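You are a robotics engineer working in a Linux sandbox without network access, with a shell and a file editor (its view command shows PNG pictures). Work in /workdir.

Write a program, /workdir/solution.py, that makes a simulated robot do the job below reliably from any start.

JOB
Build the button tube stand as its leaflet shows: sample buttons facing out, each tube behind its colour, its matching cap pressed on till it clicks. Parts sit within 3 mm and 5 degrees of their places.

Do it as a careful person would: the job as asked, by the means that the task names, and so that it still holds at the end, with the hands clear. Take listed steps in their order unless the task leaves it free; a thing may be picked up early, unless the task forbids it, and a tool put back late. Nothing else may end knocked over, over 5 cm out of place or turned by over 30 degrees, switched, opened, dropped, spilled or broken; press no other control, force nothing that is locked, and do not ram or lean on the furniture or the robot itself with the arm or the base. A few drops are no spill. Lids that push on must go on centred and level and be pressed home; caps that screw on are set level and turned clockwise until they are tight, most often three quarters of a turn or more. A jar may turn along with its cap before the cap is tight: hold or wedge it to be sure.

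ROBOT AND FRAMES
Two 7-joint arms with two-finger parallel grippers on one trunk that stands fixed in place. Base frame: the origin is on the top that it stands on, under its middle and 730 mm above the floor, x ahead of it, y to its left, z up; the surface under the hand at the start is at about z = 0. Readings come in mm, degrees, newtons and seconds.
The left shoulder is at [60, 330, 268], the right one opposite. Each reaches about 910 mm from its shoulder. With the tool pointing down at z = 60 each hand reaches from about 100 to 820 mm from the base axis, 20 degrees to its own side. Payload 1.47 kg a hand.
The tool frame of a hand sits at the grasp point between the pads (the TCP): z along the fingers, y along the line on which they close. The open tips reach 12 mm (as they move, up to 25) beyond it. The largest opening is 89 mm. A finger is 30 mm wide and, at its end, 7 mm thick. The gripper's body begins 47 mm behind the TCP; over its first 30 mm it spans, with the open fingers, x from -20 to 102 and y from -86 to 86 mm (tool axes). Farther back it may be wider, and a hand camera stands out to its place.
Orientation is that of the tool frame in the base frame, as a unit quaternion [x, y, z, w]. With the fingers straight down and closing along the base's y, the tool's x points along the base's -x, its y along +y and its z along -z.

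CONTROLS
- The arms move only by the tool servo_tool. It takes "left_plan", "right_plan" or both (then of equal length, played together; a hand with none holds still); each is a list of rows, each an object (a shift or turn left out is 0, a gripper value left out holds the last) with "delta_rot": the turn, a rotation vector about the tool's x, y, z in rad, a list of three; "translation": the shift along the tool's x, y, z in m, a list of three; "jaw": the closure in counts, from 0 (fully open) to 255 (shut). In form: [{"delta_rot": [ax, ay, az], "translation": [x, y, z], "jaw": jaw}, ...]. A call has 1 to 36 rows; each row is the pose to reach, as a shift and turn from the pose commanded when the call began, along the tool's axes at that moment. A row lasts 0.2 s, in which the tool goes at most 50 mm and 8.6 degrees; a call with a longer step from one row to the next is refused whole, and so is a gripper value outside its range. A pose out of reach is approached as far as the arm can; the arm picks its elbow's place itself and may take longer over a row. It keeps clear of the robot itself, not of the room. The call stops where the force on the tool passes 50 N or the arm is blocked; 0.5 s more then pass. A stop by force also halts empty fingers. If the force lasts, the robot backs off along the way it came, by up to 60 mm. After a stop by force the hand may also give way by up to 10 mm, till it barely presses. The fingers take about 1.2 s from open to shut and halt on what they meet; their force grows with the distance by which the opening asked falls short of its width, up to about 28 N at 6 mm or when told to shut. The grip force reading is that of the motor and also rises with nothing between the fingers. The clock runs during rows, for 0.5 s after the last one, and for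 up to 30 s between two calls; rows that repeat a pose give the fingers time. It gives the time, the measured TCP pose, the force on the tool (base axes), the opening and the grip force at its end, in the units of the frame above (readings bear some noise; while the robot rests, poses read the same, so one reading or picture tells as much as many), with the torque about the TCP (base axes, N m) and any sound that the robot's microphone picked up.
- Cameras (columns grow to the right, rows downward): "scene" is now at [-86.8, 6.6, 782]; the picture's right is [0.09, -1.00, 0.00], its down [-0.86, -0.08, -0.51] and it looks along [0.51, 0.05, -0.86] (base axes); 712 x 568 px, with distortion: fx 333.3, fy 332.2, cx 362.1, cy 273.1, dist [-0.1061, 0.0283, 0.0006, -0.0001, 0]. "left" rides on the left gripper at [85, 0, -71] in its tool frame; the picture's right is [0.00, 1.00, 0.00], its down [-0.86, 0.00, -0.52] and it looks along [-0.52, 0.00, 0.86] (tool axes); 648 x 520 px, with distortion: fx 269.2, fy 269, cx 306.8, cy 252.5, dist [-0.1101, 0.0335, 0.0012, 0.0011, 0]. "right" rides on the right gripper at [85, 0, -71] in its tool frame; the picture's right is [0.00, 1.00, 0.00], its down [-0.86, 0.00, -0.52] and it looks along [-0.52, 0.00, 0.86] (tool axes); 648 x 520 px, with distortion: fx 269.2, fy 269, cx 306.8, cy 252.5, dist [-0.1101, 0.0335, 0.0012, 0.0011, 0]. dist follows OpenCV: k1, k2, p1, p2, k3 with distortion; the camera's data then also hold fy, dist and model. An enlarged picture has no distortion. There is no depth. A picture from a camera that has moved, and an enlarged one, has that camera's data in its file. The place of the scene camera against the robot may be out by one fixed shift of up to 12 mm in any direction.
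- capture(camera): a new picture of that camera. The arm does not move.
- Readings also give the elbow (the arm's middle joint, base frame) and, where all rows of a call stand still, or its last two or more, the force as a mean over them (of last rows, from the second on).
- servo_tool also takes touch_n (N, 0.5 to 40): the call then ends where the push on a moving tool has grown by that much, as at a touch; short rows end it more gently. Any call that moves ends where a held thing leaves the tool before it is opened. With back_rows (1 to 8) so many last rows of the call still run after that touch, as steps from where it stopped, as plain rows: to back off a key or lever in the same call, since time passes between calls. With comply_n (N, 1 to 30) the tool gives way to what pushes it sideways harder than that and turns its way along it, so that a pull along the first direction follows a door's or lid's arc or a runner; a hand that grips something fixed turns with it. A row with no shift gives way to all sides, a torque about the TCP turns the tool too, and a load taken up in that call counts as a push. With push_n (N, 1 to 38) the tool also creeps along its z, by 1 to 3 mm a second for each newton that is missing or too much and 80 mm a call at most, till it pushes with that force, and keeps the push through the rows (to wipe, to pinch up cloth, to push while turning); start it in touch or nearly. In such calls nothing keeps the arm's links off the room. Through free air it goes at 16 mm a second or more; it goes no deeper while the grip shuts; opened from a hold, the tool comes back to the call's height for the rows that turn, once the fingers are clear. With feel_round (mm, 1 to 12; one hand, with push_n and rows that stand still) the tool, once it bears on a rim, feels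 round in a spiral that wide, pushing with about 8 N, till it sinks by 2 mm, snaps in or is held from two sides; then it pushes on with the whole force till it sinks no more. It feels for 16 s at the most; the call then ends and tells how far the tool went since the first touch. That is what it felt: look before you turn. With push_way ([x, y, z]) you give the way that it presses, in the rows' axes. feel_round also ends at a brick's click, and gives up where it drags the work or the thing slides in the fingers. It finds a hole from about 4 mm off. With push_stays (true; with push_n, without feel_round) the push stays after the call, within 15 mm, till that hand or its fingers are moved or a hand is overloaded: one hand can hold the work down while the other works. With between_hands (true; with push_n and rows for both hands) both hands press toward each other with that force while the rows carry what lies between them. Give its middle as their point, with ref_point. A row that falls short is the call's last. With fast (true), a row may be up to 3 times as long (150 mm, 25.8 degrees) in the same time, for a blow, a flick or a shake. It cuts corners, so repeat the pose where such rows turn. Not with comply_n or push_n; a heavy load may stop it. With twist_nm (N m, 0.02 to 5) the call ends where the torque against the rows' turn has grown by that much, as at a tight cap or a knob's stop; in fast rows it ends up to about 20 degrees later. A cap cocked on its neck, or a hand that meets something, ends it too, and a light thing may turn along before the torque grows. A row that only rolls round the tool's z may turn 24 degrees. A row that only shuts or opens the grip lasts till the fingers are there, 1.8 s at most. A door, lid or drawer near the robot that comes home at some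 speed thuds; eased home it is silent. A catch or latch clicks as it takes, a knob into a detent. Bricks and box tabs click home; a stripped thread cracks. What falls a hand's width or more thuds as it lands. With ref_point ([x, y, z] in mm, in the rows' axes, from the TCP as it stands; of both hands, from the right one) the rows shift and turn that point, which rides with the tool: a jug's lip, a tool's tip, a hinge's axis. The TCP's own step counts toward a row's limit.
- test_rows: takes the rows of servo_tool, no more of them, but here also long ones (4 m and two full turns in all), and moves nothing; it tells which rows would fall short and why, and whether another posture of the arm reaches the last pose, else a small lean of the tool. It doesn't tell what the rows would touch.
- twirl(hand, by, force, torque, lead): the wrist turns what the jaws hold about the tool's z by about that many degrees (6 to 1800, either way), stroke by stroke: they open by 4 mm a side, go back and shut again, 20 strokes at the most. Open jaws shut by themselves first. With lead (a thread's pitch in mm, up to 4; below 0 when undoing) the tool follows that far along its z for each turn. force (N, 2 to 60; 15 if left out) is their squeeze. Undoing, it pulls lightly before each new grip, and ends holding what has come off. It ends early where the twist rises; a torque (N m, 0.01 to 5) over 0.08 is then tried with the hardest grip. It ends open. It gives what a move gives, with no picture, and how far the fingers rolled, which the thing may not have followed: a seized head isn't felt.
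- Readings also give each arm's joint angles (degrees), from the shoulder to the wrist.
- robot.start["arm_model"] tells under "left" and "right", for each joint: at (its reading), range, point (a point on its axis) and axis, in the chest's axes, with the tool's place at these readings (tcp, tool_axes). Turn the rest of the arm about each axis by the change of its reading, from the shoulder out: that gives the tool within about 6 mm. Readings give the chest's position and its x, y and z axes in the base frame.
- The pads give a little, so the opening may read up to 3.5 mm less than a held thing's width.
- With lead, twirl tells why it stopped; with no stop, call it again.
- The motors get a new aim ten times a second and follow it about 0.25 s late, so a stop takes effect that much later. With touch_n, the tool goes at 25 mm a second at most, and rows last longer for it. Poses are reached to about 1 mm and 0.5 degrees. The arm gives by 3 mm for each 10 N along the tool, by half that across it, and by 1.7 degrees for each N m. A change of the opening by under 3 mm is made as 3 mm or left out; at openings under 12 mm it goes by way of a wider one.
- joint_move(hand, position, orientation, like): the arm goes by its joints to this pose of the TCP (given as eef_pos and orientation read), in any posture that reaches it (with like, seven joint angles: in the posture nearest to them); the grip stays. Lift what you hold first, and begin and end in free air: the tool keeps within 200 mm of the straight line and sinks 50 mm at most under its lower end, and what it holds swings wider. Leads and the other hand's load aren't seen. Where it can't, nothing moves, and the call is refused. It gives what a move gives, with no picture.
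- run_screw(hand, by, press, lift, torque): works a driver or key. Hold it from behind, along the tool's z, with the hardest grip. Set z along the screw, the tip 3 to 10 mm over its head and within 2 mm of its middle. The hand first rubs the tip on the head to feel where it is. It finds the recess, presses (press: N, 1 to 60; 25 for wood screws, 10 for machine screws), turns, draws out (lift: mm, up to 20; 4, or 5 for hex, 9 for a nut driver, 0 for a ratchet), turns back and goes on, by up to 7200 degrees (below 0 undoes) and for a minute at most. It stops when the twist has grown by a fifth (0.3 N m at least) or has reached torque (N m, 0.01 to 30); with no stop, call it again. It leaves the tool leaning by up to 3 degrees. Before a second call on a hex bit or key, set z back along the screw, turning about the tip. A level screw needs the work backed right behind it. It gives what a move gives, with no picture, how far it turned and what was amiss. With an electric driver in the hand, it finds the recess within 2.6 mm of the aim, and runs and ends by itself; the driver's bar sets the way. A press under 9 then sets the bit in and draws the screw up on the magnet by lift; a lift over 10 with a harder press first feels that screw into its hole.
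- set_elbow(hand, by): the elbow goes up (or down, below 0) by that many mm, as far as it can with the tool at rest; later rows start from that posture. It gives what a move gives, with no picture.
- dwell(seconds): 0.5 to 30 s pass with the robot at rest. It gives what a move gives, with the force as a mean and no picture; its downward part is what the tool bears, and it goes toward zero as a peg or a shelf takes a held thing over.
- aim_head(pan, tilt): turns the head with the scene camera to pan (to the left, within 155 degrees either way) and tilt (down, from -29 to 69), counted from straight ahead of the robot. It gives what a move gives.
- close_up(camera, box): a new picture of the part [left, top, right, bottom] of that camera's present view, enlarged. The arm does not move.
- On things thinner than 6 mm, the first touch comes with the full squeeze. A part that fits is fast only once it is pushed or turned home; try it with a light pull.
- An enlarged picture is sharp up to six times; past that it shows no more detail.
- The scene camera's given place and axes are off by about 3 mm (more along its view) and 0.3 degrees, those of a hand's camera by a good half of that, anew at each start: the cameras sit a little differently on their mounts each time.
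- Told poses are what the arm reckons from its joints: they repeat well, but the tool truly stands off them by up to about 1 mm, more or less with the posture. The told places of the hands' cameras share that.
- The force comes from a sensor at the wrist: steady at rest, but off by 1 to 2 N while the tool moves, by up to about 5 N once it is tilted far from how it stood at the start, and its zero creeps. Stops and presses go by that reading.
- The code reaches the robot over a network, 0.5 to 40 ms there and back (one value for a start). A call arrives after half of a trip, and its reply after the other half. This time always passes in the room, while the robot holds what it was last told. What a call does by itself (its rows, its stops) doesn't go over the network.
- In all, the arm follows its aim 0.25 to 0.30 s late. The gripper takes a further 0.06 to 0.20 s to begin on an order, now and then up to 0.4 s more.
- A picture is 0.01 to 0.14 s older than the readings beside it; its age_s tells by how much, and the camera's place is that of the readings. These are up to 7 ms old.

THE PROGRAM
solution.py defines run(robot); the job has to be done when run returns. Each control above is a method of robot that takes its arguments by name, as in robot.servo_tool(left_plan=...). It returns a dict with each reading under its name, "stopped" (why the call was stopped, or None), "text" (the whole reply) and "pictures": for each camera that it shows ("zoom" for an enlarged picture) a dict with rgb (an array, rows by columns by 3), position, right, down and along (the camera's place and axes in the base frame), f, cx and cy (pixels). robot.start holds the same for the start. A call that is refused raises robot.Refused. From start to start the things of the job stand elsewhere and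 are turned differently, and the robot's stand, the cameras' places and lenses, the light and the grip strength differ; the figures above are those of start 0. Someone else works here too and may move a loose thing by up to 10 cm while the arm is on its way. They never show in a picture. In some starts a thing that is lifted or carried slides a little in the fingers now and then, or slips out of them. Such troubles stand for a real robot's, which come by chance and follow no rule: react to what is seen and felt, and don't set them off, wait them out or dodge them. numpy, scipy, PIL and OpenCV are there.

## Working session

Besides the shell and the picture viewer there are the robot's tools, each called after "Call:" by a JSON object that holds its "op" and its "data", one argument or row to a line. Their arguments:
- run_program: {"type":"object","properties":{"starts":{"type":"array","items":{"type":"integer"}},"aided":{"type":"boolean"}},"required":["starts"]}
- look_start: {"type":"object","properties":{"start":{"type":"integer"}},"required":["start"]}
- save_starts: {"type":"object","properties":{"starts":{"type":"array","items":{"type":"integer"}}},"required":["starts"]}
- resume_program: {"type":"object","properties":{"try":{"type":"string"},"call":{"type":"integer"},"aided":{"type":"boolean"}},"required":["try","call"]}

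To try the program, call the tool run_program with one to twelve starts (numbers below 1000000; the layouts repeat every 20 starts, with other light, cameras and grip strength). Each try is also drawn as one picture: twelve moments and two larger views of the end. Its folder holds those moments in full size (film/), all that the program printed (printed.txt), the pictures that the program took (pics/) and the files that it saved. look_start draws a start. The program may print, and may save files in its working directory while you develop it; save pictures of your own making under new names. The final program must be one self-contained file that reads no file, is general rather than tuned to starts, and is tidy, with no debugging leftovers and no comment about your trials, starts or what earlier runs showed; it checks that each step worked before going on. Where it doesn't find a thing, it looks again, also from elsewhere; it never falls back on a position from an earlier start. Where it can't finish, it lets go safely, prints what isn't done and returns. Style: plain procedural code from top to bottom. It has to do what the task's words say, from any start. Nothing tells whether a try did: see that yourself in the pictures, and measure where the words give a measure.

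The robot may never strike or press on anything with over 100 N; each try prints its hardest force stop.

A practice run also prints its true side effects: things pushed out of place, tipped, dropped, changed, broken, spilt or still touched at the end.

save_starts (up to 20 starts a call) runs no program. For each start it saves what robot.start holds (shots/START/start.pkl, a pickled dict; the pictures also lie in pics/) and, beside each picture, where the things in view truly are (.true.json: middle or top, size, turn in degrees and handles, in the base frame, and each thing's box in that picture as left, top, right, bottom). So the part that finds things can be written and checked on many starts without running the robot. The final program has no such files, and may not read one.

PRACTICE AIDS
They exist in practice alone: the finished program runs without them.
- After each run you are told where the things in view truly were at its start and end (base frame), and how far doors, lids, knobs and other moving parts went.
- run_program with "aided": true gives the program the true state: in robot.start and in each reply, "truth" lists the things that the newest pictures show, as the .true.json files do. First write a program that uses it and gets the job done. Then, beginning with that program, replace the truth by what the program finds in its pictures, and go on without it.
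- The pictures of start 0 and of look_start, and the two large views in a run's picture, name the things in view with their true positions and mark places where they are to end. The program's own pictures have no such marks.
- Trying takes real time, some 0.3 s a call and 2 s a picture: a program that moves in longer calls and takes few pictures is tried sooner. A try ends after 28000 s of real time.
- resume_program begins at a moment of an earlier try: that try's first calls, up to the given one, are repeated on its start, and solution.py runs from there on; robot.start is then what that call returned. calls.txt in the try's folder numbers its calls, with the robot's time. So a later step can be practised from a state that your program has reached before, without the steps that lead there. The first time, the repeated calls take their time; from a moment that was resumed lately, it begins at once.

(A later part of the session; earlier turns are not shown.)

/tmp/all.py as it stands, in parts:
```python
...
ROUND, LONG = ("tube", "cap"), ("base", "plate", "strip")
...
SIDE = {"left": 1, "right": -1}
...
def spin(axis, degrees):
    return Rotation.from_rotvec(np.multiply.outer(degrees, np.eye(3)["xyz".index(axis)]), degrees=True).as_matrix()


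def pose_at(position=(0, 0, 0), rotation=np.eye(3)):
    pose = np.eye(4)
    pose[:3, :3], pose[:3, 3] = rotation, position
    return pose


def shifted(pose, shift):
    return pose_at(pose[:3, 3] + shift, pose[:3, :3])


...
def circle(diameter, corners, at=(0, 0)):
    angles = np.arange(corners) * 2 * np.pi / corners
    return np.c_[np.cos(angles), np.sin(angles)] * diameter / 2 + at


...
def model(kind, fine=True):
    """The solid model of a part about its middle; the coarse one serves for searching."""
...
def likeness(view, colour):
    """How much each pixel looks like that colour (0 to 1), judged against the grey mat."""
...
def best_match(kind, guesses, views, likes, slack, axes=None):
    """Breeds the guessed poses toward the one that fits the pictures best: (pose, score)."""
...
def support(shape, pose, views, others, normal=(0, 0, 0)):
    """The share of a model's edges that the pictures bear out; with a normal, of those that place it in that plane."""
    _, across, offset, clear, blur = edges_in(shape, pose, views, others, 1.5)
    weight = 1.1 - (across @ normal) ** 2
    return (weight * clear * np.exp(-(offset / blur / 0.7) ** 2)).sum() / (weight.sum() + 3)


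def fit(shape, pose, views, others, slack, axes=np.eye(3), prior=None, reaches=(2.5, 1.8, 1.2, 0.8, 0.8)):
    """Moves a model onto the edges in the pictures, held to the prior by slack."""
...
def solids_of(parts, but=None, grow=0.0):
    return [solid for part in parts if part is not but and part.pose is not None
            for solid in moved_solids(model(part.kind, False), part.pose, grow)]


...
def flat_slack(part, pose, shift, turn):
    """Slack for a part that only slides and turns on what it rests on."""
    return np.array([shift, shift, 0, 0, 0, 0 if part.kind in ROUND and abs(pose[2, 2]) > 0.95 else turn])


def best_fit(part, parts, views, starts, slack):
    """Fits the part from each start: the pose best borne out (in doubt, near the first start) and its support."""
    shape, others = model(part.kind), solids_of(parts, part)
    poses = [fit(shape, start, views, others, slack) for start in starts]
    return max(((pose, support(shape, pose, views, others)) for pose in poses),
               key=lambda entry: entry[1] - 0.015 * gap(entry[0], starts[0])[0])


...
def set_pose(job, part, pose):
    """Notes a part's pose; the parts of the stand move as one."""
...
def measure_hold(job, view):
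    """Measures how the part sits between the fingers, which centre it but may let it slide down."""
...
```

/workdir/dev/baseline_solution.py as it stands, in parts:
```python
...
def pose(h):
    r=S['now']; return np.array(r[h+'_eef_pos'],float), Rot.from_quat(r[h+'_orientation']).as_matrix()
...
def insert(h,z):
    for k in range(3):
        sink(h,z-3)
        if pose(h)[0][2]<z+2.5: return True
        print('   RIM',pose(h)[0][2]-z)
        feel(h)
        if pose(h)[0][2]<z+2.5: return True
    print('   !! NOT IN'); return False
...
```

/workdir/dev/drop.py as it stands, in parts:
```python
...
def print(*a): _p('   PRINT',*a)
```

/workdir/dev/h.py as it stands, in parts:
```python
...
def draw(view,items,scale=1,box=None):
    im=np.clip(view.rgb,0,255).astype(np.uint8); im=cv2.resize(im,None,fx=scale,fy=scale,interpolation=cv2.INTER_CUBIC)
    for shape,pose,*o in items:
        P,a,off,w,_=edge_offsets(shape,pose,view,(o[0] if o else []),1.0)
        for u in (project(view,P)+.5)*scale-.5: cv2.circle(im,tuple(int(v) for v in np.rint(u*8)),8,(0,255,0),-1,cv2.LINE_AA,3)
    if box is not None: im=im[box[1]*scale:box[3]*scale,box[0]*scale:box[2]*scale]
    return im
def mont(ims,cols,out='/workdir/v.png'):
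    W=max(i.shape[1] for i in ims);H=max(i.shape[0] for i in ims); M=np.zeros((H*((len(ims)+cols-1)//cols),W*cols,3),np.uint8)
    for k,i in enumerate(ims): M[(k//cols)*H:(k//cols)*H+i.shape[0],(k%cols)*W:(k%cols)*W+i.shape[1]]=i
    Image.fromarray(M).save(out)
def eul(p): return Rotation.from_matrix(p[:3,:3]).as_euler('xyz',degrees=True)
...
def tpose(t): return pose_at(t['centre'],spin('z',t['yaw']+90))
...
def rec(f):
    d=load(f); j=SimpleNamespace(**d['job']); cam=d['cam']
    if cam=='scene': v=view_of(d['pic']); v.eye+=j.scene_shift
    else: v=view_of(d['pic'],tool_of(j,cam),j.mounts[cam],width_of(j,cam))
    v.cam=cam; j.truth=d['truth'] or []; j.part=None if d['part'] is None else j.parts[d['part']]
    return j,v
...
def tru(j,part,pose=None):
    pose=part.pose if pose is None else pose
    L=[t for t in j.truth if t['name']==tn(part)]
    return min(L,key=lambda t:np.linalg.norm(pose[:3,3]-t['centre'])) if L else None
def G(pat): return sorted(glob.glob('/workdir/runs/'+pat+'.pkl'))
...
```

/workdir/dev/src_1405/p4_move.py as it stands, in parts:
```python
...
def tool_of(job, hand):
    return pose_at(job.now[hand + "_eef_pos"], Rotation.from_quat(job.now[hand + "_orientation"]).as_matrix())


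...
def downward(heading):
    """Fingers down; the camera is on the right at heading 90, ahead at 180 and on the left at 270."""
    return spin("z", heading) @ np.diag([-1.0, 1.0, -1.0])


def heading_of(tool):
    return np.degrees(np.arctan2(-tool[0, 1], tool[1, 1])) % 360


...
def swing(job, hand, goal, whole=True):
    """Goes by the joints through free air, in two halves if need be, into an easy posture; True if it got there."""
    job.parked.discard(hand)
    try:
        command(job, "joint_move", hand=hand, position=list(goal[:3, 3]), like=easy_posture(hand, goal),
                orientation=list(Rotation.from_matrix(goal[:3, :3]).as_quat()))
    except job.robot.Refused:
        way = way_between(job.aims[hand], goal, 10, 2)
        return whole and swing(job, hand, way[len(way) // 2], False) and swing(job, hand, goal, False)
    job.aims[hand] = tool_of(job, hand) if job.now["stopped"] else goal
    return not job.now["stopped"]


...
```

```bash
cd /workdir && cat > dev/t56.py <<'E'
import sys; sys.path.insert(0,'/workdir/dev')
from h import *
f=G('049_start74/064*')[0]
j,v=rec(f); p=j.plate; print(tru(j,p)['centre'],tru(j,p)['yaw'],p.pose[:3,3],eul(p.pose))
measure_hold(j,v)
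likes=[likeness(v,'brown')]
match,score=best_match('plate',p.pose[None],[v],likes,flat_slack(p,p.pose,1.5,.4)); print('match',match[:3,3],eul(match),score)
sh,o=model('plate'),solids_of(j.parts,p); ims=[]
for s in (p.pose,match,tpose(tru(j,p))):
    r=fit(sh,s,[v],o,flat_slack(p,match,3,2)); print(r[:3,3],eul(r),support(sh,r,[v],o)); ims.append(draw(v,[(sh,r,o+v.hand)],1))
mont(ims,2)
E
python dev/t56.py
```

```text
[254.0, -5.0, 78.0] -90.0 [255.52  -4.81  78.  ] [-0.   -0.    0.59]
match [254.89  -0.14  78.  ] [-0.   -0.    1.02] 0.17107238273491104
[254.92  -4.7   78.  ] [-0.   -0.    0.99] 0.44123696177715566
[255.08   0.42  78.  ] [-0.   -0.    0.93] 0.5512005795017677
[254.19  -5.66  78.  ] [-0.    0.    0.44] 0.6843695817798275
```

View /workdir/v.png

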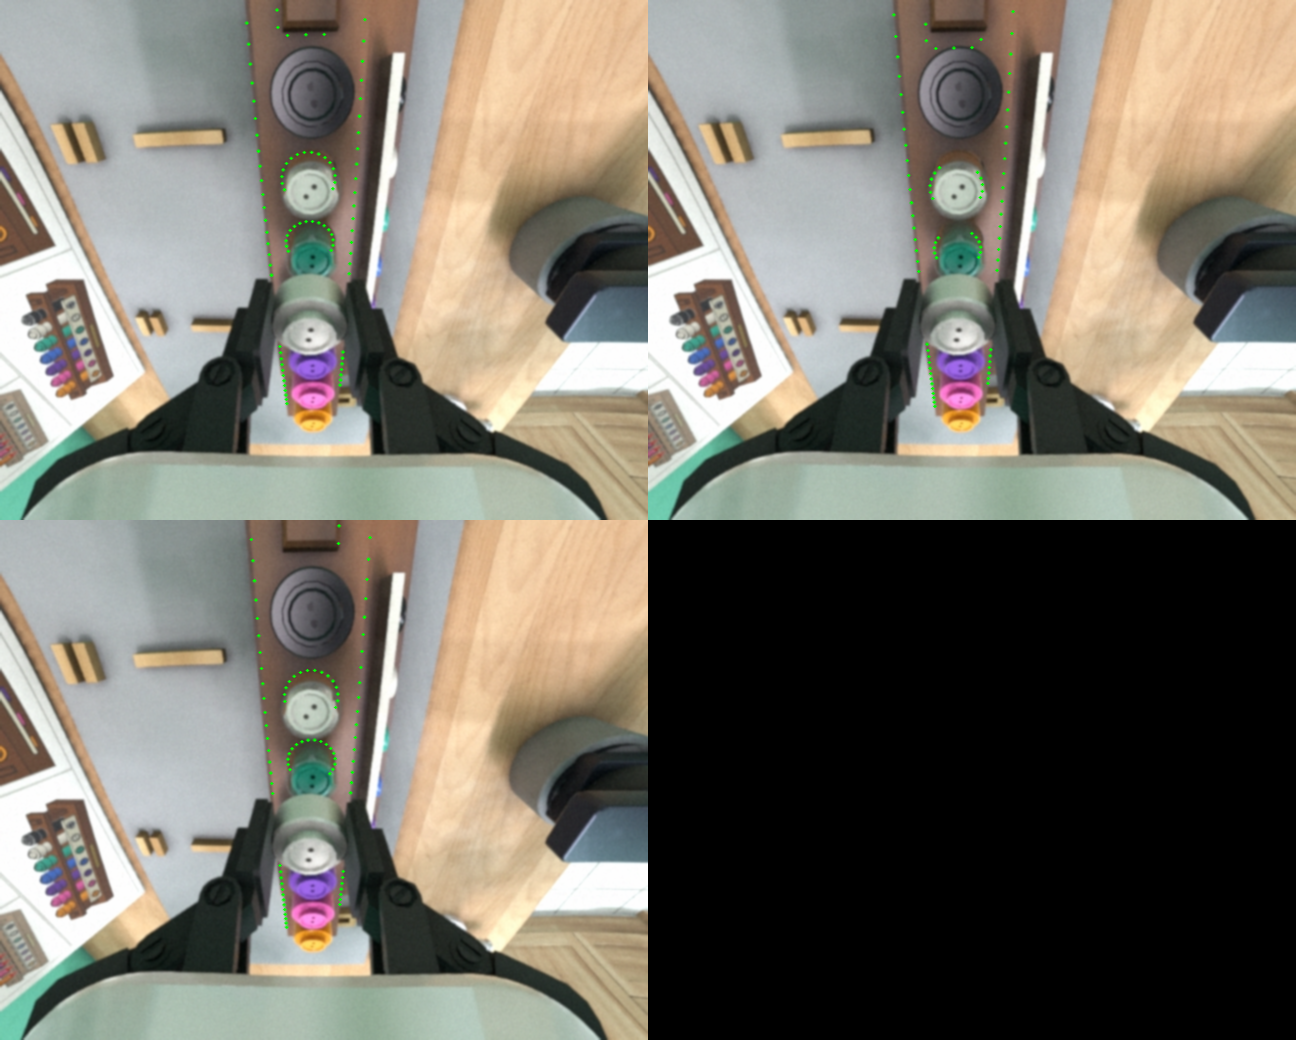

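```bash
cd /workdir && cat > dev/t57.py <<'E'
import sys; sys.path.insert(0,'/workdir/dev')
from h import *
def tr(part,parts,views,shift,mode):
    likes = [likeness(view, part.colour) for view in views]
    match, score = best_match(part.kind, part.pose[None], views, likes, flat_slack(part, part.pose, shift, .4))
    out=[]
    for m in mode:
        starts = [part.pose, match]
        if m: starts += [shifted(part.pose, (x, y, 0)) for x, y in circle(m, 4)]
        out.append(best_fit(part, parts, views, starts, flat_slack(part, match, 3, 2)))
    return out
def one(f):
    j,v=rec(f); p=j.plate if j.plate.seated else j.base; t=tru(j,p)
    if t is None: return None
    if j.hold: measure_hold(j,v)
    rng=np.random.default_rng(abs(hash(f))%1000); R=[]; p0=p.pose
    for k in range(2):
        if k: set_pose(j,p,p0@pose_at((*rng.normal(size=2)*1.0,0),spin('z',rng.normal()*.4)))
        R.append([[*(r[:2,3]-t['centre'][:2]),s] for r,s in tr(p,j.parts,[v],1.5,(0,3,5))])
    return f,np.array(R)
if __name__=='__main__':
    from multiprocessing import Pool
    F=G('049_start*/*cap_set_in*')+G('049_start*/*build_in*')+G('049_start*/*tube_set_in*')[::4]+G('049_start*/*piece_set_in*')[::2]
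    print(len(F)); t=time.time()
    with Pool(2) as P: R=[r for r in P.map(one,F) if r]
    A=np.array([r[1] for r in R]); e=np.linalg.norm(A[...,:2],axis=-1)
    print(time.time()-t); print('mean',e.mean(0),'>2',(e>2).sum(0),'>3',(e>3).sum(0),'low',(A[...,2]<.5).sum(0),'sup',A[...,2].mean(0),sep='\n')
    for (f,_),x,a in zip(R,e,A):
        if x.max()>2.3 or a[...,2].min()<.5: print(f[18:],x.ravel(),a[...,2].ravel())
E
python dev/t57.py
```

```text
170
105.73280358314514
mean
[[0.73 0.71 0.72]
 [0.81 0.71 0.72]]
>2
[[2 1 1]
 [5 1 2]]
>3
[[1 0 0]
 [1 0 0]]
low
[[0 0 0]
 [0 0 0]]
sup
[[0.74 0.75 0.74]
 [0.73 0.74 0.74]]
start74/064_white_cap_set_in_right.pkl [5.52 0.61 0.63 5.22 0.45 0.96] [0.55 0.69 0.69 0.56 0.65 0.69]
```

```bash
cd /workdir && for d in runs/04[0-9]_start* runs/03[6-9]_start*; do [ -f $d/log.txt ] && grep -B1 -A2 REFUSED $d/log.txt | cut -c1-150 | sed "s/F \[[^]]*\]//; s|^|${d:5} |" ; done | head -70
```

```text
040_start55    search end piece merit 0.65 (array([ 216.03, -241.51,   27.15]), array([90.6 , -0.05, -1.81])) err [ 1.03 -1.51  0.15] yaw -3.81 tilt 90.6/90
040_start55    REFUSED joint_move it found no way there; nothing moved
040_start55   48 l 112.5 joint at [262.7  66.5 271.6] hd 90.0 ln 0.2  w 87.7 J [ 52 -28   0 136   0  72 -38]   
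040_start55    REFUSED joint_move it found no way there; nothing moved
040_start55    pic 49 016_end_piece_relocate_left
040_start55   50 l 115.6 servo at [ 251.2 -241.4  219.3] hd 179.9 ln 0.4  w 87.7 J [61 27 14 82 -7 71 76]   
040_start57 == end piece
040_start57    REFUSED joint_move it found no way there; nothing moved
040_start57   97 l 283.0 joint at [258.   83.3 263.8] hd 138.1 ln 0.3  w 88.8 J [ 50 -32   1 140   1  72   8]   
040_start57   98 l 285.8 joint at [ 220.5 -244.7  205.2] hd 181.0 ln 0.3  w 88.8 J [73 26  2 86 -1 68 76]   
040_start59   74 r 202.4 joint at [ 236.9 -231.8  216.5] hd 85.7 ln 23.3  w 65.9 J [ 62 -95 -43 167 -32  85 149]  stopped (right hand): the arm 
040_start59    REFUSED joint_move it found no way there; nothing moved
040_start59   75 l 204.7 joint at [262.7  92.3 271.5] hd 90.2 ln 0.4  w 88.4 J [ 49 -33   1 139   0  73 -40]   
040_start59    REFUSED joint_move it found no way there; nothing moved
040_start59    pic 76 020_end_piece_relocate_left
040_start59   77 l 207.9 servo at [ 260.7 -174.   223.2] hd 175.2 ln 4.6  w 88.4 J [ 49  11  20 106  -4  59  66]  stopped in row 12 (right hand
040_start59 --
040_start59    grip (False, np.float64(66.0), np.float64(3.2), np.float64(-15.9))
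040_start59    REFUSED joint_move it found no way there; nothing moved
040_start59   83 l 236.1 joint at [299.3  93.8 264.3] hd 92.9 ln 0.1  w 88.4 J [ 44 -27   1 137   0  71 -43]   
040_start59    REFUSED joint_move it found no way there; nothing moved
040_start59    !! pick teal cap False
040_start59    !! make_room True
040_start59 --
040_start59    grip (False, np.float64(66.0), np.float64(2.3), np.float64(-16.6))
040_start59    REFUSED joint_move it found no way there; nothing moved
040_start59   94 l 274.4 joint at [299.6  93.4 264.4] hd 108.8 ln 0.1  w 88.4 J [ 44 -27   1 137   0  71 -27]   
040_start59    REFUSED joint_move it found no way there; nothing moved
040_start59    !! pick teal cap False
040_start59    !! make_room True
040_start59 --
040_start59   99 r 286.9 joint at [ 299.6 -450.5  330. ] hd 269.7 ln 0.2  w 88.1 J [ -27  -42    0  135    0   86 -117]   
040_start59    REFUSED joint_move it found no way there; nothing moved
040_start59   100 l 289.2 joint at [262.3  91.9 272.1] hd 90.1 ln 0.2  w 88.4 J [ 49 -33   0 140   0  73 -40]   
040_start59    REFUSED joint_move it found no way there; nothing moved
040_start59    pic 101 030_end_piece_relocate_left
040_start59   102 l 292.3 servo at [ 265.3 -193.3  219.5] hd 180.1 ln 0.4  w 88.4 J [52 19 19 95 -7 67 73]   
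040_start59 --
040_start59    grip (False, np.float64(66.0), np.float64(6.6), np.float64(-3.0))
040_start59    REFUSED joint_move it found no way there; nothing moved
040_start59   281 l 766.0 joint at [244.3 332.2 263.7] hd 355.2 ln 20.0  w 87.7 J [-16 -77  -5 163  13  85 159]   
040_start59    REFUSED joint_move it found no way there; nothing moved
040_start59    !! pick end piece False
040_start59    !! take end piece False
040_start59 --
040_start59    grip (False, np.float64(66.0), np.float64(7.3), np.float64(-8.6))
040_start59    REFUSED joint_move it found no way there; nothing moved
040_start59   294 l 813.8 joint at [243.4 332.9 264.5] hd 355.1 ln 20.2  w 87.7 J [-16 -78  -5 163  13  85 159]   
040_start59    REFUSED joint_move it found no way there; nothing moved
040_start59    !! pick end piece False
040_start59    !! take end piece False
040_start59 --
040_start59    grip (False, np.float64(66.0), np.float64(9.4), np.float64(10.1))
040_start59    REFUSED joint_move it found no way there; nothing moved
040_start59   326 r 918.6 joint at [ 234.  -104.8  263.6] hd 270.6 ln 0.2  w 88.4 J [ 51 -39   1 144   1  74 -39]   
040_start59    REFUSED joint_move it found no way there; nothing moved
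040_start59    !! pick end piece False
040_start59    !! take end piece False
040_start59 --
040_start59    grip (False, np.float64(66.0), np.float64(9.1), np.float64(3.7))
040_start59    REFUSED joint_move it found no way there; nothing moved
040_start59   341 r 967.9 joint at [ 233.7 -104.9  263.9] hd 270.6 ln 0.1  w 88.4 J [ 52 -39   1 145   0  74 -39]   
040_start59    REFUSED joint_move it found no way there; nothing moved
040_start59    !! pick end piece False
040_start59    !! take end piece False
040_start59 --
040_start59    grip (False, np.float64(66.0), np.float64(9.3), np.float64(-2.1))
040_start59    REFUSED joint_move it found no way there; nothing moved
040_start59   352 r 1007.5 joint at [ 233.9 -104.7  263.8] hd 270.6 ln 0.3  w 88.4 J [ 52 -38   1 144   0  74 -38]   
040_start59    REFUSED joint_move it found no way there; nothing moved
```

```bash
cd /workdir && python - <<'E'
def sub(f,a,b):
    s=open(f).read(); assert s.count(a)==1,(f,a,s.count(a)); open(f,'w').write(s.replace(a,b))
sub('src/p3_find.py','''    starts = [part.pose, match]
    if part.kind not in LONG:
        starts += [shifted(part.pose, (x, y, 0)) for x, y in circle(5, 4)]
''','''    starts = [part.pose, match] + [shifted(part.pose, (x, y, 0)) for x, y in circle(3 if part.kind in LONG else 5, 4)]
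''')
sub('src/p4_move.py','''        return whole and swing(job, hand, way[len(way) // 2], False) and swing(job, hand, goal, False)
''','''        halfway = way[len(way) // 2]
        return whole and any(swing(job, hand, stop, False) and swing(job, hand, goal, False)
                             for stop in (pose_at(halfway[:3, 3], downward(180)), halfway))
''')
E
awk 'length>120{print FILENAME": "FNR}' src/*.py
cat > dev/xQ.py <<'E'
def run(robot):
    job=SimpleNamespace(robot=robot,now=robot.start,heard='',parked=set(),aims={})
    for h in SIDE: job.aims[h]=tool_of(job,h)
    _bi.print(job.aims['right'][:3,3],heading_of(job.aims['right']))
    _bi.print(swing(job,'right',pose_at((345,0,276),downward(90))))
E
./mk.sh dev/xQ.py; sed -n 338,346p runs/049_start70/calls.txt | cut -c1-150
```

```text
338 609.2 s servo_tool
339 610.4 s servo_tool
340 611.7 s servo_tool
341 614.1 s joint_move
342 614.9 s servo_tool
343 615.6 s servo_tool
344 619.4 s joint_move
345 620.2 s servo_tool
346 620.9 s servo_tool
```

Call:
{"op": "resume_program", "data": {
  "try": "049_start70",
  "call": 343,
  "aided": true
}}

```text
start 70: the program ran to its end; ended at 623 s after 3 calls; force stops 0; side effects: cap black is still touched; picture: runs/050_start70/film.png
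truly, at the start (base frame, mm): holed plate middle [405.0, -100.0, 26.0], turned -90.0 degrees; sample strip middle [488.0, -100.0, 31.0], turned -90.0 degrees; end piece middle [270.0, 145.0, 45.0], turned -90.0 degrees; end piece middle [270.0, -345.0, 45.0], turned -90.0 degrees; orange button tube middle [415.0, 195.0, 54.0], turned -90.0 degrees; pink button tube middle [350.0, 125.0, 54.0], turned -90.0 degrees; purple button tube middle [480.0, 195.0, 54.0], turned -90.0 degrees; blue button tube middle [350.0, 265.0, 54.0], turned -90.0 degrees; teal button tube middle [415.0, 265.0, 54.0], turned -90.0 degrees; white button tube middle [350.0, 195.0, 54.0], turned -90.0 degrees; black button tube middle [415.0, 125.0, 54.0], turned -90.0 degrees; orange tube cap middle [359.0, -390.0, 19.0], turned -33.0 degrees; pink tube cap middle [415.0, -465.0, 19.0], turned -90.0 degrees; purple tube cap middle [415.0, -325.0, 19.0], turned -90.0 degrees; blue tube cap middle [480.0, -395.0, 19.0], turned -90.0 degrees; teal tube cap middle [350.0, -325.0, 19.0], turned -90.0 degrees
truly, at the end (base frame, mm): holed plate middle [304.0, -103.0, 78.0], turned -90.0 degrees; sample strip middle [255.0, -104.0, 41.0], turned -90.0 degrees; end piece middle [303.0, 49.0, 56.0], turned -90.0 degrees; end piece middle [303.0, -257.0, 56.0], turned -90.0 degrees; orange button tube middle [303.0, 16.0, 64.0], turned -99.0 degrees; pink button tube middle [303.0, -24.0, 64.0], turned -99.0 degrees; purple button tube middle [303.0, -63.0, 64.0], turned -102.0 degrees; blue button tube middle [303.0, -104.0, 64.0], turned -101.0 degrees; teal button tube middle [303.0, -143.0, 64.0], turned -103.0 degrees; white button tube middle [304.0, -183.0, 64.0], turned -99.0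 degrees; black button tube middle [304.0, -223.0, 64.0], turned -90.0 degrees; orange tube cap middle [303.0, 16.0, 107.0], turned -85.0 degrees; pink tube cap middle [303.0, -24.0, 107.0], turned -89.0 degrees; purple tube cap middle [303.0, -63.0, 107.0], turned -98.0 degrees; blue tube cap middle [303.0, -104.0, 107.0], turned -101.0 degrees; teal tube cap middle [350.0, -325.0, 19.0], turned -90.0 degrees
[344.9 -16.3 259.8] 270.0
True
```

```bash
cd /workdir && cut -c1-160 runs/050_start70/log.txt | head; grep -n "halfway" src/p4_move.py; grep -n "circle(3 if" src/p3_find.py; rm -rf dev/src_1500; cp -r src dev/src_1500; ./mk.sh dev/drop.py dev/xE.py; tail -3 solution.py
```

```text
   REFUSED joint_move it found no way there; nothing moved
  1 r 620.3 joint at [345.1  -8.2 267.7] hd 180.1 ln 0.3 F [-0.4, 0.3, -0.1] w 32.6 J [ 48  -9   0 120   0  69  48]   
  2 r 622.8 joint at [344.7   0.2 276.1] hd 90.2 ln 0.0 F [-0.4, 0.5, 0.0] w 32.6 J [ 47  -8   2 118   0  70 139]   
116:        halfway = way[len(way) // 2]
118:                             for stop in (pose_at(halfway[:3, 3], downward(180)), halfway))
109:    starts = [part.pose, match] + [shifted(part.pose, (x, y, 0)) for x, y in circle(3 if part.kind in LONG else 5, 4)]
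    except Exception: _p('CRASH',_tb.format_exc()); _bi.print('CRASH',_tb.format_exc()[-200:])
def print(*a): _p('   PRINT',*a)
_D.update(drops=[1,1,2,2],until=2,cap=1000,range=(1,12))
```

Call:
{"op": "run_program", "data": {
  "starts": [55,56,57,58,59,60,61,63],
  "aided": true
}}

```text
start 55: the program ran to its end; ended at 904 s after 370 calls; force stops 0; side effects: none; picture: runs/051_start55/film.png
truly, at the start (base frame, mm): holed plate middle [355.0, 0.0, 26.0], turned -90.0 degrees; sample strip middle [438.0, 0.0, 31.0], turned -90.0 degrees; end piece middle [220.0, 245.0, 45.0], turned -90.0 degrees; end piece middle [220.0, -245.0, 45.0], turned -90.0 degrees; orange button tube middle [365.0, 295.0, 54.0], turned -90.0 degrees; pink button tube middle [300.0, 225.0, 54.0], turned -90.0 degrees; purple button tube middle [430.0, 295.0, 54.0], turned -90.0 degrees; blue button tube middle [300.0, 365.0, 54.0], turned -90.0 degrees; teal button tube middle [365.0, 365.0, 54.0], turned -90.0 degrees; white button tube middle [300.0, 295.0, 54.0], turned -90.0 degrees; black button tube middle [365.0, 225.0, 54.0], turned -90.0 degrees; orange tube cap middle [300.0, -295.0, 19.0], turned -90.0 degrees; pink tube cap middle [365.0, -365.0, 19.0], turned -90.0 degrees; purple tube cap middle [373.0, -222.0, 19.0], turned -117.0 degrees; blue tube cap middle [441.0, -310.0, 19.0], turned -9.0 degrees; teal tube cap middle [300.0, -225.0, 19.0], turned -90.0 degrees
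truly, at the end (base frame, mm): holed plate middle [355.0, 0.0, 26.0], turned -90.0 degrees; sample strip middle [438.0, 0.0, 31.0], turned -90.0 degrees; end piece middle [252.0, 154.0, 56.0], turned -90.0 degrees; end piece middle [217.0, -206.0, 22.0], turned 90.0 degrees; orange button tube middle [365.0, 295.0, 54.0], turned -90.0 degrees; pink button tube middle [300.0, 225.0, 54.0], turned -90.0 degrees; purple button tube middle [430.0, 295.0, 54.0], turned -90.0 degrees; blue button tube middle [300.0, 365.0, 54.0], turned -90.0 degrees; teal button tube middle [365.0, 365.0, 54.0], turned -90.0 degrees; white button tube middle [300.0, 295.0, 54.0], turned -90.0 degrees; black button tube middle [365.0, 225.0, 54.0], turned -90.0 degrees; orange tube cap middle [300.0, -295.0, 19.0], turned -90.0 degrees; pink tube cap middle [365.0, -365.0, 19.0], turned -90.0 degrees; purple tube cap middle [373.0, -222.0, 19.0], turned -117.0 degrees; blue tube cap middle [441.0, -310.0, 19.0], turned -9.0 degrees; teal tube cap middle [300.0, -225.0, 19.0], turned -90.0 degrees
FAILED end piece

start 56: the program ran to its end; ended at 553 s after 193 calls; force stops 0; side effects: none; picture: runs/051_start56/film.png
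truly, at the start (base frame, mm): holed plate middle [405.0, -150.0, 26.0], turned -90.0 degrees; sample strip middle [488.0, -150.0, 31.0], turned -90.0 degrees; end piece middle [270.0, 95.0, 45.0], turned -90.0 degrees; end piece middle [270.0, -395.0, 45.0], turned -90.0 degrees; orange button tube middle [415.0, 145.0, 54.0], turned -90.0 degrees; pink button tube middle [350.0, 75.0, 54.0], turned -90.0 degrees; purple button tube middle [480.0, 145.0, 54.0], turned -90.0 degrees; blue button tube middle [350.0, 215.0, 54.0], turned -90.0 degrees; teal button tube middle [415.0, 215.0, 54.0], turned -90.0 degrees; white button tube middle [350.0, 145.0, 54.0], turned -90.0 degrees; black button tube middle [415.0, 75.0, 54.0], turned -90.0 degrees; orange tube cap middle [350.0, -445.0, 19.0], turned -90.0 degrees; pink tube cap middle [415.0, -515.0, 19.0], turned -90.0 degrees; purple tube cap middle [402.0, -361.0, 19.0], turned 75.0 degrees; blue tube cap middle [480.0, -445.0, 19.0], turned -90.0 degrees; teal tube cap middle [350.0, -375.0, 19.0], turned -90.0 degrees
truly, at the end (base frame, mm): holed plate middle [405.0, -150.0, 26.0], turned -90.0 degrees; sample strip middle [488.0, -150.0, 31.0], turned -90.0 degrees; end piece middle [314.0, -52.0, 39.0], turned -135.0 degrees; end piece middle [382.0, -129.0, 37.0], turned -5.0 degrees; orange button tube middle [415.0, 145.0, 54.0], turned -90.0 degrees; pink button tube middle [350.0, 75.0, 54.0], turned -90.0 degrees; purple button tube middle [480.0, 145.0, 54.0], turned -90.0 degrees; blue button tube middle [350.0, 215.0, 54.0], turned -90.0 degrees; teal button tube middle [415.0, 215.0, 54.0], turned -90.0 degrees; white button tube middle [350.0, 145.0, 54.0], turned -90.0 degrees;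 black button tube middle [415.0, 75.0, 54.0], turned -90.0 degrees; orange tube cap middle [350.0, -445.0, 19.0], turned -90.0 degrees; pink tube cap middle [415.0, -515.0, 19.0], turned -90.0 degrees; purple tube cap middle [402.0, -361.0, 19.0], turned 75.0 degrees; blue tube cap middle [480.0, -445.0, 19.0], turned -90.0 degrees; teal tube cap middle [350.0, -375.0, 19.0], turned -90.0 degrees
FAILED end piece
FAILED end piece

start 57: the program ran to its end; ended at 1001 s after 361 calls; force stops 0; side effects: rack end1 is still touched; picture: runs/051_start57/film.png
truly, at the start (base frame, mm): holed plate middle [355.0, 0.0, 26.0], turned -90.0 degrees; sample strip middle [438.0, 0.0, 31.0], turned -90.0 degrees; end piece middle [220.0, 245.0, 45.0], turned -90.0 degrees; end piece middle [220.0, -245.0, 45.0], turned -90.0 degrees; orange button tube middle [365.0, 295.0, 54.0], turned -90.0 degrees; pink button tube middle [300.0, 225.0, 54.0], turned -90.0 degrees; purple button tube middle [430.0, 295.0, 54.0], turned -90.0 degrees; blue button tube middle [300.0, 365.0, 54.0], turned -90.0 degrees; teal button tube middle [365.0, 365.0, 54.0], turned -90.0 degrees; white button tube middle [300.0, 295.0, 54.0], turned -90.0 degrees; black button tube middle [365.0, 225.0, 54.0], turned -90.0 degrees; orange tube cap middle [300.0, -295.0, 19.0], turned -90.0 degrees; pink tube cap middle [365.0, -365.0, 19.0], turned -90.0 degrees; purple tube cap middle [365.0, -225.0, 19.0], turned -90.0 degrees; blue tube cap middle [430.0, -295.0, 19.0], turned -90.0 degrees; teal tube cap middle [300.0, -225.0, 19.0], turned -90.0 degrees
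truly, at the end (base frame, mm): holed plate middle [355.0, 0.0, 26.0], turned -90.0 degrees; sample strip middle [438.0, 0.0, 31.0], turned -90.0 degrees; end piece middle [238.0, 190.0, 30.0], turned -90.0 degrees; end piece middle [346.0, 0.0, 259.0], turned -92.0 degrees; orange button tube middle [365.0, 295.0, 54.0], turned -90.0 degrees; pink button tube middle [301.0, 226.0, 54.0], turned -90.0 degrees; purple button tube middle [430.0, 295.0, 54.0], turned -90.0 degrees; blue button tube middle [300.0, 365.0, 54.0], turned -90.0 degrees; teal button tube middle [365.0, 365.0, 54.0], turned -90.0 degrees; white button tube middle [300.0, 295.0, 54.0], turned -90.0 degrees; black button tube middle [365.0, 225.0, 54.0], turned -90.0 degrees; orange tube cap middle [300.0, -295.0, 19.0], turned -90.0 degrees; pink tube cap middle [365.0, -365.0, 19.0], turned -90.0 degrees; purple tube cap middle [365.0, -225.0, 19.0], turned -90.0 degrees; blue tube cap middle [430.0, -295.0, 19.0], turned -90.0 degrees; teal tube cap middle [300.0, -225.0, 19.0], turned -90.0 degrees
FAILED end piece
CRASH on.py", line 1531, in command
    if job.now['clock']>_D.get('cap',1300): raise SystemError('time cap')
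                                            ^^^^^^^^^^^^^^^^^^^^^^^^^^^^^
SystemError: time cap

start 58: the program ran to its end; ended at 1000 s after 407 calls; force stops 0; side effects: none; picture: runs/051_start58/film.png
truly, at the start (base frame, mm): holed plate middle [405.0, -100.0, 26.0], turned -90.0 degrees; sample strip middle [488.0, -100.0, 31.0], turned -90.0 degrees; end piece middle [270.0, 145.0, 45.0], turned -90.0 degrees; end piece middle [270.0, -345.0, 45.0], turned -90.0 degrees; orange button tube middle [415.0, 195.0, 54.0], turned -90.0 degrees; pink button tube middle [350.0, 125.0, 54.0], turned -90.0 degrees; purple button tube middle [480.0, 195.0, 54.0], turned -90.0 degrees; blue button tube middle [350.0, 265.0, 54.0], turned -90.0 degrees; teal button tube middle [415.0, 265.0, 54.0], turned -90.0 degrees; white button tube middle [350.0, 195.0, 54.0], turned -90.0 degrees; black button tube middle [415.0, 125.0, 54.0], turned -90.0 degrees; orange tube cap middle [350.0, -395.0, 19.0], turned -90.0 degrees; pink tube cap middle [415.0, -465.0, 19.0], turned -90.0 degrees; purple tube cap middle [415.0, -325.0, 19.0], turned -90.0 degrees; blue tube cap middle [480.0, -395.0, 19.0], turned -90.0 degrees; teal tube cap middle [350.0, -325.0, 19.0], turned -90.0 degrees
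truly, at the end (base frame, mm): holed plate middle [405.0, -100.0, 26.0], turned -90.0 degrees; sample strip middle [488.0, -100.0, 31.0], turned -90.0 degrees; end piece middle [302.0, 53.0, 56.0], turned 90.0 degrees; end piece middle [371.0, 161.0, 15.0], turned -9.0 degrees; orange button tube middle [252.0, -473.0, 54.0], turned -92.0 degrees; pink button tube middle [252.0, 251.0, 54.0], turned -90.0 degrees; purple button tube middle [480.0, 195.0, 54.0], turned -90.0 degrees; blue button tube middle [350.0, 265.0, 54.0], turned -90.0 degrees; teal button tube middle [415.0, 265.0, 54.0], turned -90.0 degrees; white button tube middle [348.0, 197.0, 54.0], turned -92.0 degrees; black button tube middle [452.0, 126.0, 54.0], turned -89.0 degrees; orange tube cap middle [350.0, -395.0, 19.0], turned -90.0 degrees; pink tube cap middle [415.0, -465.0, 19.0], turned -90.0 degrees; purple tube cap middle [415.0, -325.0, 19.0], turned -90.0 degrees; blue tube cap middle [480.0, -395.0, 19.0], turned -90.0 degrees; teal tube cap middle [350.0, -325.0, 19.0], turned -90.0 degrees
CRASH on.py", line 1531, in command
    if job.now['clock']>_D.get('cap',1300): raise SystemError('time cap')
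                                            ^^^^^^^^^^^^^^^^^^^^^^^^^^^^^
SystemError: time cap

start 59: the program ran to its end; ended at 445 s after 188 calls; force stops 0; side effects: none; picture: runs/051_start59/film.png
truly, at the start (base frame, mm): holed plate middle [355.0, 0.0, 26.0], turned -90.0 degrees; sample strip middle [438.0, 0.0, 31.0], turned -90.0 degrees; end piece middle [220.0, 245.0, 45.0], turned -90.0 degrees; end piece middle [220.0, -245.0, 45.0], turned -90.0 degrees; orange button tube middle [365.0, 295.0, 54.0], turned -90.0 degrees; pink button tube middle [300.0, 225.0, 54.0], turned -90.0 degrees; purple button tube middle [430.0, 295.0, 54.0], turned -90.0 degrees; blue button tube middle [300.0, 365.0, 54.0], turned -90.0 degrees; teal button tube middle [382.0, 379.0, 54.0], turned -146.0 degrees; white button tube middle [300.0, 295.0, 54.0], turned -90.0 degrees; black button tube middle [365.0, 225.0, 54.0], turned -90.0 degrees; orange tube cap middle [300.0, -295.0, 19.0], turned -90.0 degrees; pink tube cap middle [365.0, -365.0, 19.0], turned -90.0 degrees; purple tube cap middle [381.0, -215.0, 19.0], turned 171.0 degrees; blue tube cap middle [449.0, -278.0, 19.0], turned -117.0 degrees; teal tube cap middle [300.0, -225.0, 19.0], turned -90.0 degrees
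truly, at the end (base frame, mm): holed plate middle [355.0, 0.0, 26.0], turned -90.0 degrees; sample strip middle [438.0, 0.0, 31.0], turned -90.0 degrees; end piece middle [252.0, 153.0, 56.0], turned -90.0 degrees; end piece middle [252.0, -153.0, 56.0], turned -90.0 degrees; orange button tube middle [365.0, 295.0, 54.0], turned -90.0 degrees; pink button tube middle [300.0, 225.0, 54.0], turned -90.0 degrees; purple button tube middle [430.0, 295.0, 54.0], turned -90.0 degrees; blue button tube middle [300.0, 365.0, 54.0], turned -90.0 degrees; teal button tube middle [382.0, 379.0, 54.0], turned -146.0 degrees; white button tube middle [300.0, 295.0, 54.0], turned -90.0 degrees; black button tube middle [365.0, 225.0, 54.0], turned -90.0 degrees; orange tube cap middle [300.0, -295.0, 19.0], turned -90.0 degrees; pink tube cap middle [365.0, -365.0, 19.0], turned -90.0 degrees; purple tube cap middle [381.0, -215.0, 19.0], turned 171.0 degrees; blue tube cap middle [449.0, -278.0, 19.0], turned -117.0 degrees; teal tube cap middle [300.0, -225.0, 19.0], turned -90.0 degrees

start 60: the program ran to its end; ended at 861 s after 352 calls; force stops 0; side effects: none; picture: runs/051_start60/film.png
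truly, at the start (base frame, mm): holed plate middle [355.0, 0.0, 26.0], turned -90.0 degrees; sample strip middle [438.0, 0.0, 31.0], turned -90.0 degrees; end piece middle [220.0, 245.0, 45.0], turned -90.0 degrees; end piece middle [220.0, -245.0, 45.0], turned -90.0 degrees; orange button tube middle [365.0, 295.0, 54.0], turned -90.0 degrees; pink button tube middle [300.0, 225.0, 54.0], turned -90.0 degrees; purple button tube middle [430.0, 295.0, 54.0], turned -90.0 degrees; blue button tube middle [300.0, 365.0, 54.0], turned -90.0 degrees; teal button tube middle [365.0, 365.0, 54.0], turned -90.0 degrees; white button tube middle [300.0, 295.0, 54.0], turned -90.0 degrees; black button tube middle [365.0, 225.0, 54.0], turned -90.0 degrees; orange tube cap middle [300.0, -295.0, 19.0], turned -90.0 degrees; pink tube cap middle [384.0, -365.0, 19.0], turned 150.0 degrees; purple tube cap middle [365.0, -225.0, 19.0], turned -90.0 degrees; blue tube cap middle [433.0, -277.0, 19.0], turned 91.0 degrees; teal tube cap middle [300.0, -225.0, 19.0], turned -90.0 degrees
truly, at the end (base frame, mm): holed plate middle [355.0, 0.0, 26.0], turned -90.0 degrees; sample strip middle [438.0, 0.0, 31.0], turned -90.0 degrees; end piece middle [264.0, 198.0, 27.0], turned -112.0 degrees; end piece middle [252.0, -153.0, 56.0], turned -90.0 degrees; orange button tube middle [365.0, 295.0, 54.0], turned -90.0 degrees; pink button tube middle [319.0, 256.0, 54.0], turned -78.0 degrees; purple button tube middle [430.0, 295.0, 54.0], turned -90.0 degrees; blue button tube middle [300.0, 365.0, 54.0], turned -90.0 degrees; teal button tube middle [365.0, 365.0, 54.0], turned -90.0 degrees; white button tube middle [300.0, 295.0, 54.0], turned -90.0 degrees; black button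 tube middle [365.0, 225.0, 54.0], turned -90.0 degrees; orange tube cap middle [300.0, -295.0, 19.0], turned -90.0 degrees; pink tube cap middle [384.0, -365.0, 19.0], turned 150.0 degrees; purple tube cap middle [365.0, -225.0, 19.0], turned -90.0 degrees; blue tube cap middle [433.0, -277.0, 19.0], turned 91.0 degrees; teal tube cap middle [300.0, -225.0, 19.0], turned -90.0 degrees
FAILED end piece

start 61: the program ran to its end; ended at 771 s after 295 calls; force stops 0; side effects: none; picture: runs/051_start61/film.png
truly, at the start (base frame, mm): holed plate middle [405.0, 50.0, 26.0], turned -90.0 degrees; sample strip middle [488.0, 50.0, 31.0], turned -90.0 degrees; end piece middle [270.0, 295.0, 45.0], turned -90.0 degrees; end piece middle [270.0, -195.0, 45.0], turned -90.0 degrees; orange button tube middle [415.0, 345.0, 54.0], turned -90.0 degrees; pink button tube middle [350.0, 275.0, 54.0], turned -90.0 degrees; purple button tube middle [480.0, 345.0, 54.0], turned -90.0 degrees; blue button tube middle [350.0, 415.0, 54.0], turned -90.0 degrees; teal button tube middle [415.0, 415.0, 54.0], turned -90.0 degrees; white button tube middle [350.0, 345.0, 54.0], turned -90.0 degrees; black button tube middle [415.0, 275.0, 54.0], turned -90.0 degrees; orange tube cap middle [350.0, -245.0, 19.0], turned -90.0 degrees; pink tube cap middle [415.0, -315.0, 19.0], turned -90.0 degrees; purple tube cap middle [398.0, -168.0, 19.0], turned -81.0 degrees; blue tube cap middle [480.0, -245.0, 19.0], turned -90.0 degrees; teal tube cap middle [350.0, -175.0, 19.0], turned -90.0 degrees
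truly, at the end (base frame, mm): holed plate middle [405.0, 50.0, 26.0], turned -90.0 degrees; sample strip middle [488.0, 50.0, 31.0], turned -90.0 degrees; end piece middle [302.0, 203.0, 56.0], turned -90.0 degrees; end piece middle [302.0, -103.0, 56.0], turned -90.0 degrees; orange button tube middle [415.0, 345.0, 54.0], turned -90.0 degrees; pink button tube middle [350.0, 275.0, 54.0], turned -90.0 degrees; purple button tube middle [480.0, 345.0, 54.0], turned -90.0 degrees; blue button tube middle [350.0, 415.0, 54.0], turned -90.0 degrees; teal button tube middle [415.0, 415.0, 54.0], turned -90.0 degrees; white button tube middle [350.0, 345.0, 54.0], turned -90.0 degrees; black button tube middle [415.0, 275.0, 54.0], turned -90.0 degrees; orange tube cap middle [350.0, -245.0, 19.0], turned -90.0 degrees; pink tube cap middle [415.0, -315.0, 19.0], turned -90.0 degrees; purple tube cap middle [398.0, -168.0, 19.0], turned -81.0 degrees; blue tube cap middle [480.0, -245.0, 19.0], turned -90.0 degrees; teal tube cap middle [350.0, -175.0, 19.0], turned -90.0 degrees

start 63: the program ran to its end; ended at 689 s after 300 calls; force stops 0; side effects: none; picture: runs/051_start63/film.png
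truly, at the start (base frame, mm): holed plate middle [355.0, 0.0, 26.0], turned -90.0 degrees; sample strip middle [438.0, 0.0, 31.0], turned -90.0 degrees; end piece middle [220.0, 245.0, 45.0], turned -90.0 degrees; end piece middle [220.0, -245.0, 45.0], turned -90.0 degrees; orange button tube middle [365.0, 295.0, 54.0], turned -90.0 degrees; pink button tube middle [300.0, 225.0, 54.0], turned -90.0 degrees; purple button tube middle [430.0, 295.0, 54.0], turned -90.0 degrees; blue button tube middle [300.0, 365.0, 54.0], turned -90.0 degrees; teal button tube middle [365.0, 365.0, 54.0], turned -90.0 degrees; white button tube middle [300.0, 295.0, 54.0], turned -90.0 degrees; black button tube middle [365.0, 225.0, 54.0], turned -90.0 degrees; orange tube cap middle [300.0, -295.0, 19.0], turned -90.0 degrees; pink tube cap middle [365.0, -365.0, 19.0], turned -90.0 degrees; purple tube cap middle [365.0, -225.0, 19.0], turned -90.0 degrees; blue tube cap middle [430.0, -295.0, 19.0], turned -90.0 degrees; teal tube cap middle [286.0, -207.0, 19.0], turned -18.0 degrees
truly, at the end (base frame, mm): holed plate middle [355.0, 0.0, 26.0], turned -90.0 degrees; sample strip middle [438.0, 0.0, 31.0], turned -90.0 degrees; end piece middle [230.0, 194.0, 30.0], turned -94.0 degrees; end piece middle [254.0, -151.0, 56.0], turned -90.0 degrees; orange button tube middle [365.0, 295.0, 54.0], turned -90.0 degrees; pink button tube middle [301.0, 228.0, 54.0], turned -96.0 degrees; purple button tube middle [430.0, 295.0, 54.0], turned -90.0 degrees; blue button tube middle [300.0, 365.0, 54.0], turned -90.0 degrees; teal button tube middle [365.0, 365.0, 54.0], turned -90.0 degrees; white button tube middle [300.0, 295.0, 54.0], turned -90.0 degrees; black button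 tube middle [365.0, 225.0, 54.0], turned -90.0 degrees; orange tube cap middle [300.0, -295.0, 19.0], turned -90.0 degrees; pink tube cap middle [365.0, -365.0, 19.0], turned -90.0 degrees; purple tube cap middle [365.0, -225.0, 19.0], turned -90.0 degrees; blue tube cap middle [430.0, -295.0, 19.0], turned -90.0 degrees; teal tube cap middle [286.0, -207.0, 19.0], turned -18.0 degrees
FAILED end piece
```

```bash
cd /workdir && python dev/lg.py runs/051_start*
```

```text
#### runs/051_start55
end piece: DROP x S0.61@[221,-208,22] e[1,0,0] t102.9/103 HO:False S0.61@[222,-208,22] e[1,0,0] t103.9/103 HO:False S0.61@[221,-207,22] e[0,0,0] t103.7/103 HO:False S0.61@[221,-207,23] e[1,0,1] t103.5/103 HO:False S0.60@[220,-207,22] e[0,0,0] t102.7/103 HO:False S0.60@[220,-208,22] e[1,-1,0] t103.5/103 HO:False S0.60@[219,-207,22] e[0,0,0] t103.3/103 HO:False S0.60@[218,-207,22] e[0,-1,0] t102.9/103 HO:False S0.59@[218,-207,22] e[1,-1,0] t103.1/103 HO:False S0.60@[217,-206,22] e[0,0,0] t102.8/102
end piece: DROP x S0.65@[213,185,43] e[0,0,-2] t0.3/0 DROP x S0.68@[213,185,43] e[0,0,-2] t0.3/0 OK
#### runs/051_start56
end piece: DROP x S0.33@[299,-3,56] e[-15,49,17] t18.7/90 S0.39@[310,3,53] e[-4,55,14] t122.3/90 S0.35@[301,3,65] e[-13,55,26] t2.8/90 S0.37@[295,2,56] e[-19,54,17] t7.0/90 S0.35@[299,3,56] e[-15,55,17] t1.6/90
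end piece: DROP x S0.55@[225,-342,26] e[-1,1,-1] t90.0/90 HO:True DROP x S0.36@[314,-300,50] e[-68,-171,13] t176.2/90 S0.35@[302,-301,69] e[-80,-172,32] t3.4/90 S0.36@[298,-304,52] e[-84,-175,15] t142.2/90 S0.37@[297,-301,56] e[-85,-172,19] t6.9/90 S0.48@[504,-385,44] e[122,-256,7] t140.4/90
#### runs/051_start57
end piece: DROP x S0.53@[214,194,28] e[0,1,-2] t63.8/64 ROOM S0.54@[214,194,28] e[0,1,-2] t63.7/64 ROOM S0.48@[214,193,28] e[0,0,-1] t63.0/64 DRAG S0.35@[200,58,57] e[-38,-132,27] t31.8/62 S0.37@[253,151,56] e[15,-39,26] t155.3/62 S0.35@[246,156,48] e[8,-34,18] t173.9/62 S0.38@[249,154,53] e[11,-36,23] t167.9/62 S0.37@[245,154,49] e[7,-36,19] t174.4/62
end piece: DROP x S0.61@[219,-245,45] e[-1,0,0] t0.7/0 DROP x S0.61@[224,-277,24] e[0,0,1] t103.3/104 <<REFUSd>> <<REFUSd>> <<REFUSd>> S0.58@[224,-278,24] e[0,-1,1] t104.1/104 PICKFAIL <<REFUSd>> <<REFUSd>> <<REFUSd>> S0.60@[224,-278,24] e[0,-1,1] t103.7/104 PICKFAIL <<REFUSd>> <<REFUSd>> <<REFUSd>> S0.60@[224,-278,24] e[0,-1,1] t103.7/104 <<REFUSd>> <<REFUSd>> <<REFUSd>> PICKFAIL <<REFUSd>> <<REFUSd>> <<REFUSd>> S0.58@[224,-278,23] e[0,-1,0] t103.8/104 DRAG <<REFUSd>> <<REFUSd>> <<REFUSd>> S0.48@[220,-364,17] e[-1,0,2] t91.5/90 S0.47@[222,-365,14] e[1,-1,-1] t89.3/90 <<REFUSd>> <<CRASH:>>
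#### runs/051_start58
end piece: DROP x S0.51@[190,112,28] e[-1,0,-3] t115.6/115 S0.52@[191,112,29] e[0,0,-2] t117.2/115 HO:True DROP x S0.65@[451,111,33] e[0,1,-2] t90.5/90 S0.61@[450,111,33] e[-1,1,-2] t90.0/90 HO:True OK
end piece: DROP x S0.48@[191,-283,30] e[0,0,0] t123.4/123 <<REFUSd>> <<REFUSd>> <<REFUSd>> S0.47@[190,-284,31] e[-1,-1,0] t121.7/123 HO:True DROP x S0.51@[404,159,42] e[-1,1,-3] t0.2/0 S0.51@[404,159,42] e[-1,1,-3] t0.3/0 DRAG S0.53@[369,161,13] e[-2,0,-2] t90.5/90 ROOM S0.61@[369,162,12] e[-2,1,-3] t90.1/90 ROOM S0.60@[370,161,12] e[-2,0,-3] t90.1/90 ROOM S0.61@[370,162,12] e[-1,1,-3] t90.3/90 ROOM S0.62@[370,162,12] e[-1,1,-3] t89.6/90 ROOM S0.62@[370,162,12] e[-1,1,-3] t90.2/90 ROOM S0.62@[370,162,12] e[-1,1,-3] t89.2/90 <<CRASH:>>
#### runs/051_start59
end piece: DROP x S0.61@[221,-245,43] e[1,0,-2] t0.9/0 DROP x S0.58@[141,-210,30] e[0,0,-1] t117.6/117 S0.58@[141,-210,30] e[0,0,-1] t117.9/117 HO:True OK
end piece: DROP x S0.64@[219,245,44] e[-1,0,-1] t0.9/0 DROP x S0.59@[216,219,43] e[-1,0,-2] t1.2/0 OK
#### runs/051_start60
end piece: DROP x S0.55@[262,199,28] e[2,0,1] t89.6/90 DRAG S0.52@[266,198,28] e[2,0,1] t90.8/90 ROOM S0.54@[266,198,28] e[2,0,1] t90.2/90 ROOM S0.54@[266,198,28] e[2,0,1] t90.8/90 ROOM S0.56@[266,198,28] e[2,0,1] t90.6/90 ROOM S0.56@[266,198,28] e[2,0,1] t90.0/90 ROOM S0.54@[266,198,28] e[2,0,1] t90.1/90 ROOM S0.55@[266,198,28] e[2,0,1] t90.2/90 ROOM S0.55@[266,198,28] e[2,0,1] t90.0/90 ROOM S0.55@[266,198,28] e[2,0,1] t90.1/90
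end piece: DROP x S0.65@[217,-205,44] e[0,0,-1] t0.2/0 DROP x S0.63@[215,-182,44] e[0,0,-1] t0.5/0 RIM OK
#### runs/051_start61
end piece: DROP x S0.66@[265,-141,45] e[1,0,0] t0.2/0 DROP x S0.55@[174,-136,9] e[0,1,-1] t94.1/93 S0.55@[174,-136,9] e[0,1,-1] t94.2/93 SLIP HO:False S0.42@[265,-199,40] e[127,-26,14] t16.8/90 S0.46@[138,-173,25] e[0,0,-1] t90.3/90 S0.37@[276,-71,33] e[138,102,7] t93.4/90 S0.46@[139,-173,25] e[1,0,-1] t90.1/90 S0.48@[139,-173,25] e[1,0,-1] t90.3/90 HO:False S0.47@[137,-174,25] e[1,0,-1] t89.9/90 HO:True OK
end piece: DROP x S0.62@[271,295,45] e[0,1,0] t0.4/0 S0.63@[271,295,45] e[0,1,0] t0.4/0 DROP x S0.66@[264,243,45] e[0,1,0] t0.1/0 OK
#### runs/051_start63
end piece: DROP x S0.54@[228,194,29] e[-1,0,-1] t63.7/63 ROOM S0.51@[228,194,29] e[0,0,-1] t63.5/63 ROOM S0.52@[228,194,29] e[-1,0,-1] t64.2/63 ROOM S0.52@[228,194,29] e[-1,0,-1] t63.5/63 ROOM S0.52@[228,194,29] e[-1,0,-1] t63.3/63 ROOM S0.51@[228,194,29] e[-1,0,-1] t63.5/63 ROOM S0.51@[229,194,29] e[0,0,-1] t63.5/63 ROOM S0.53@[229,194,29] e[0,0,-1] t63.5/63 ROOM S0.51@[228,194,29] e[-1,0,-1] t63.4/63 ROOM S0.52@[229,194,29] e[0,0,-1] t64.3/63
end piece: DROP RIM OK
```

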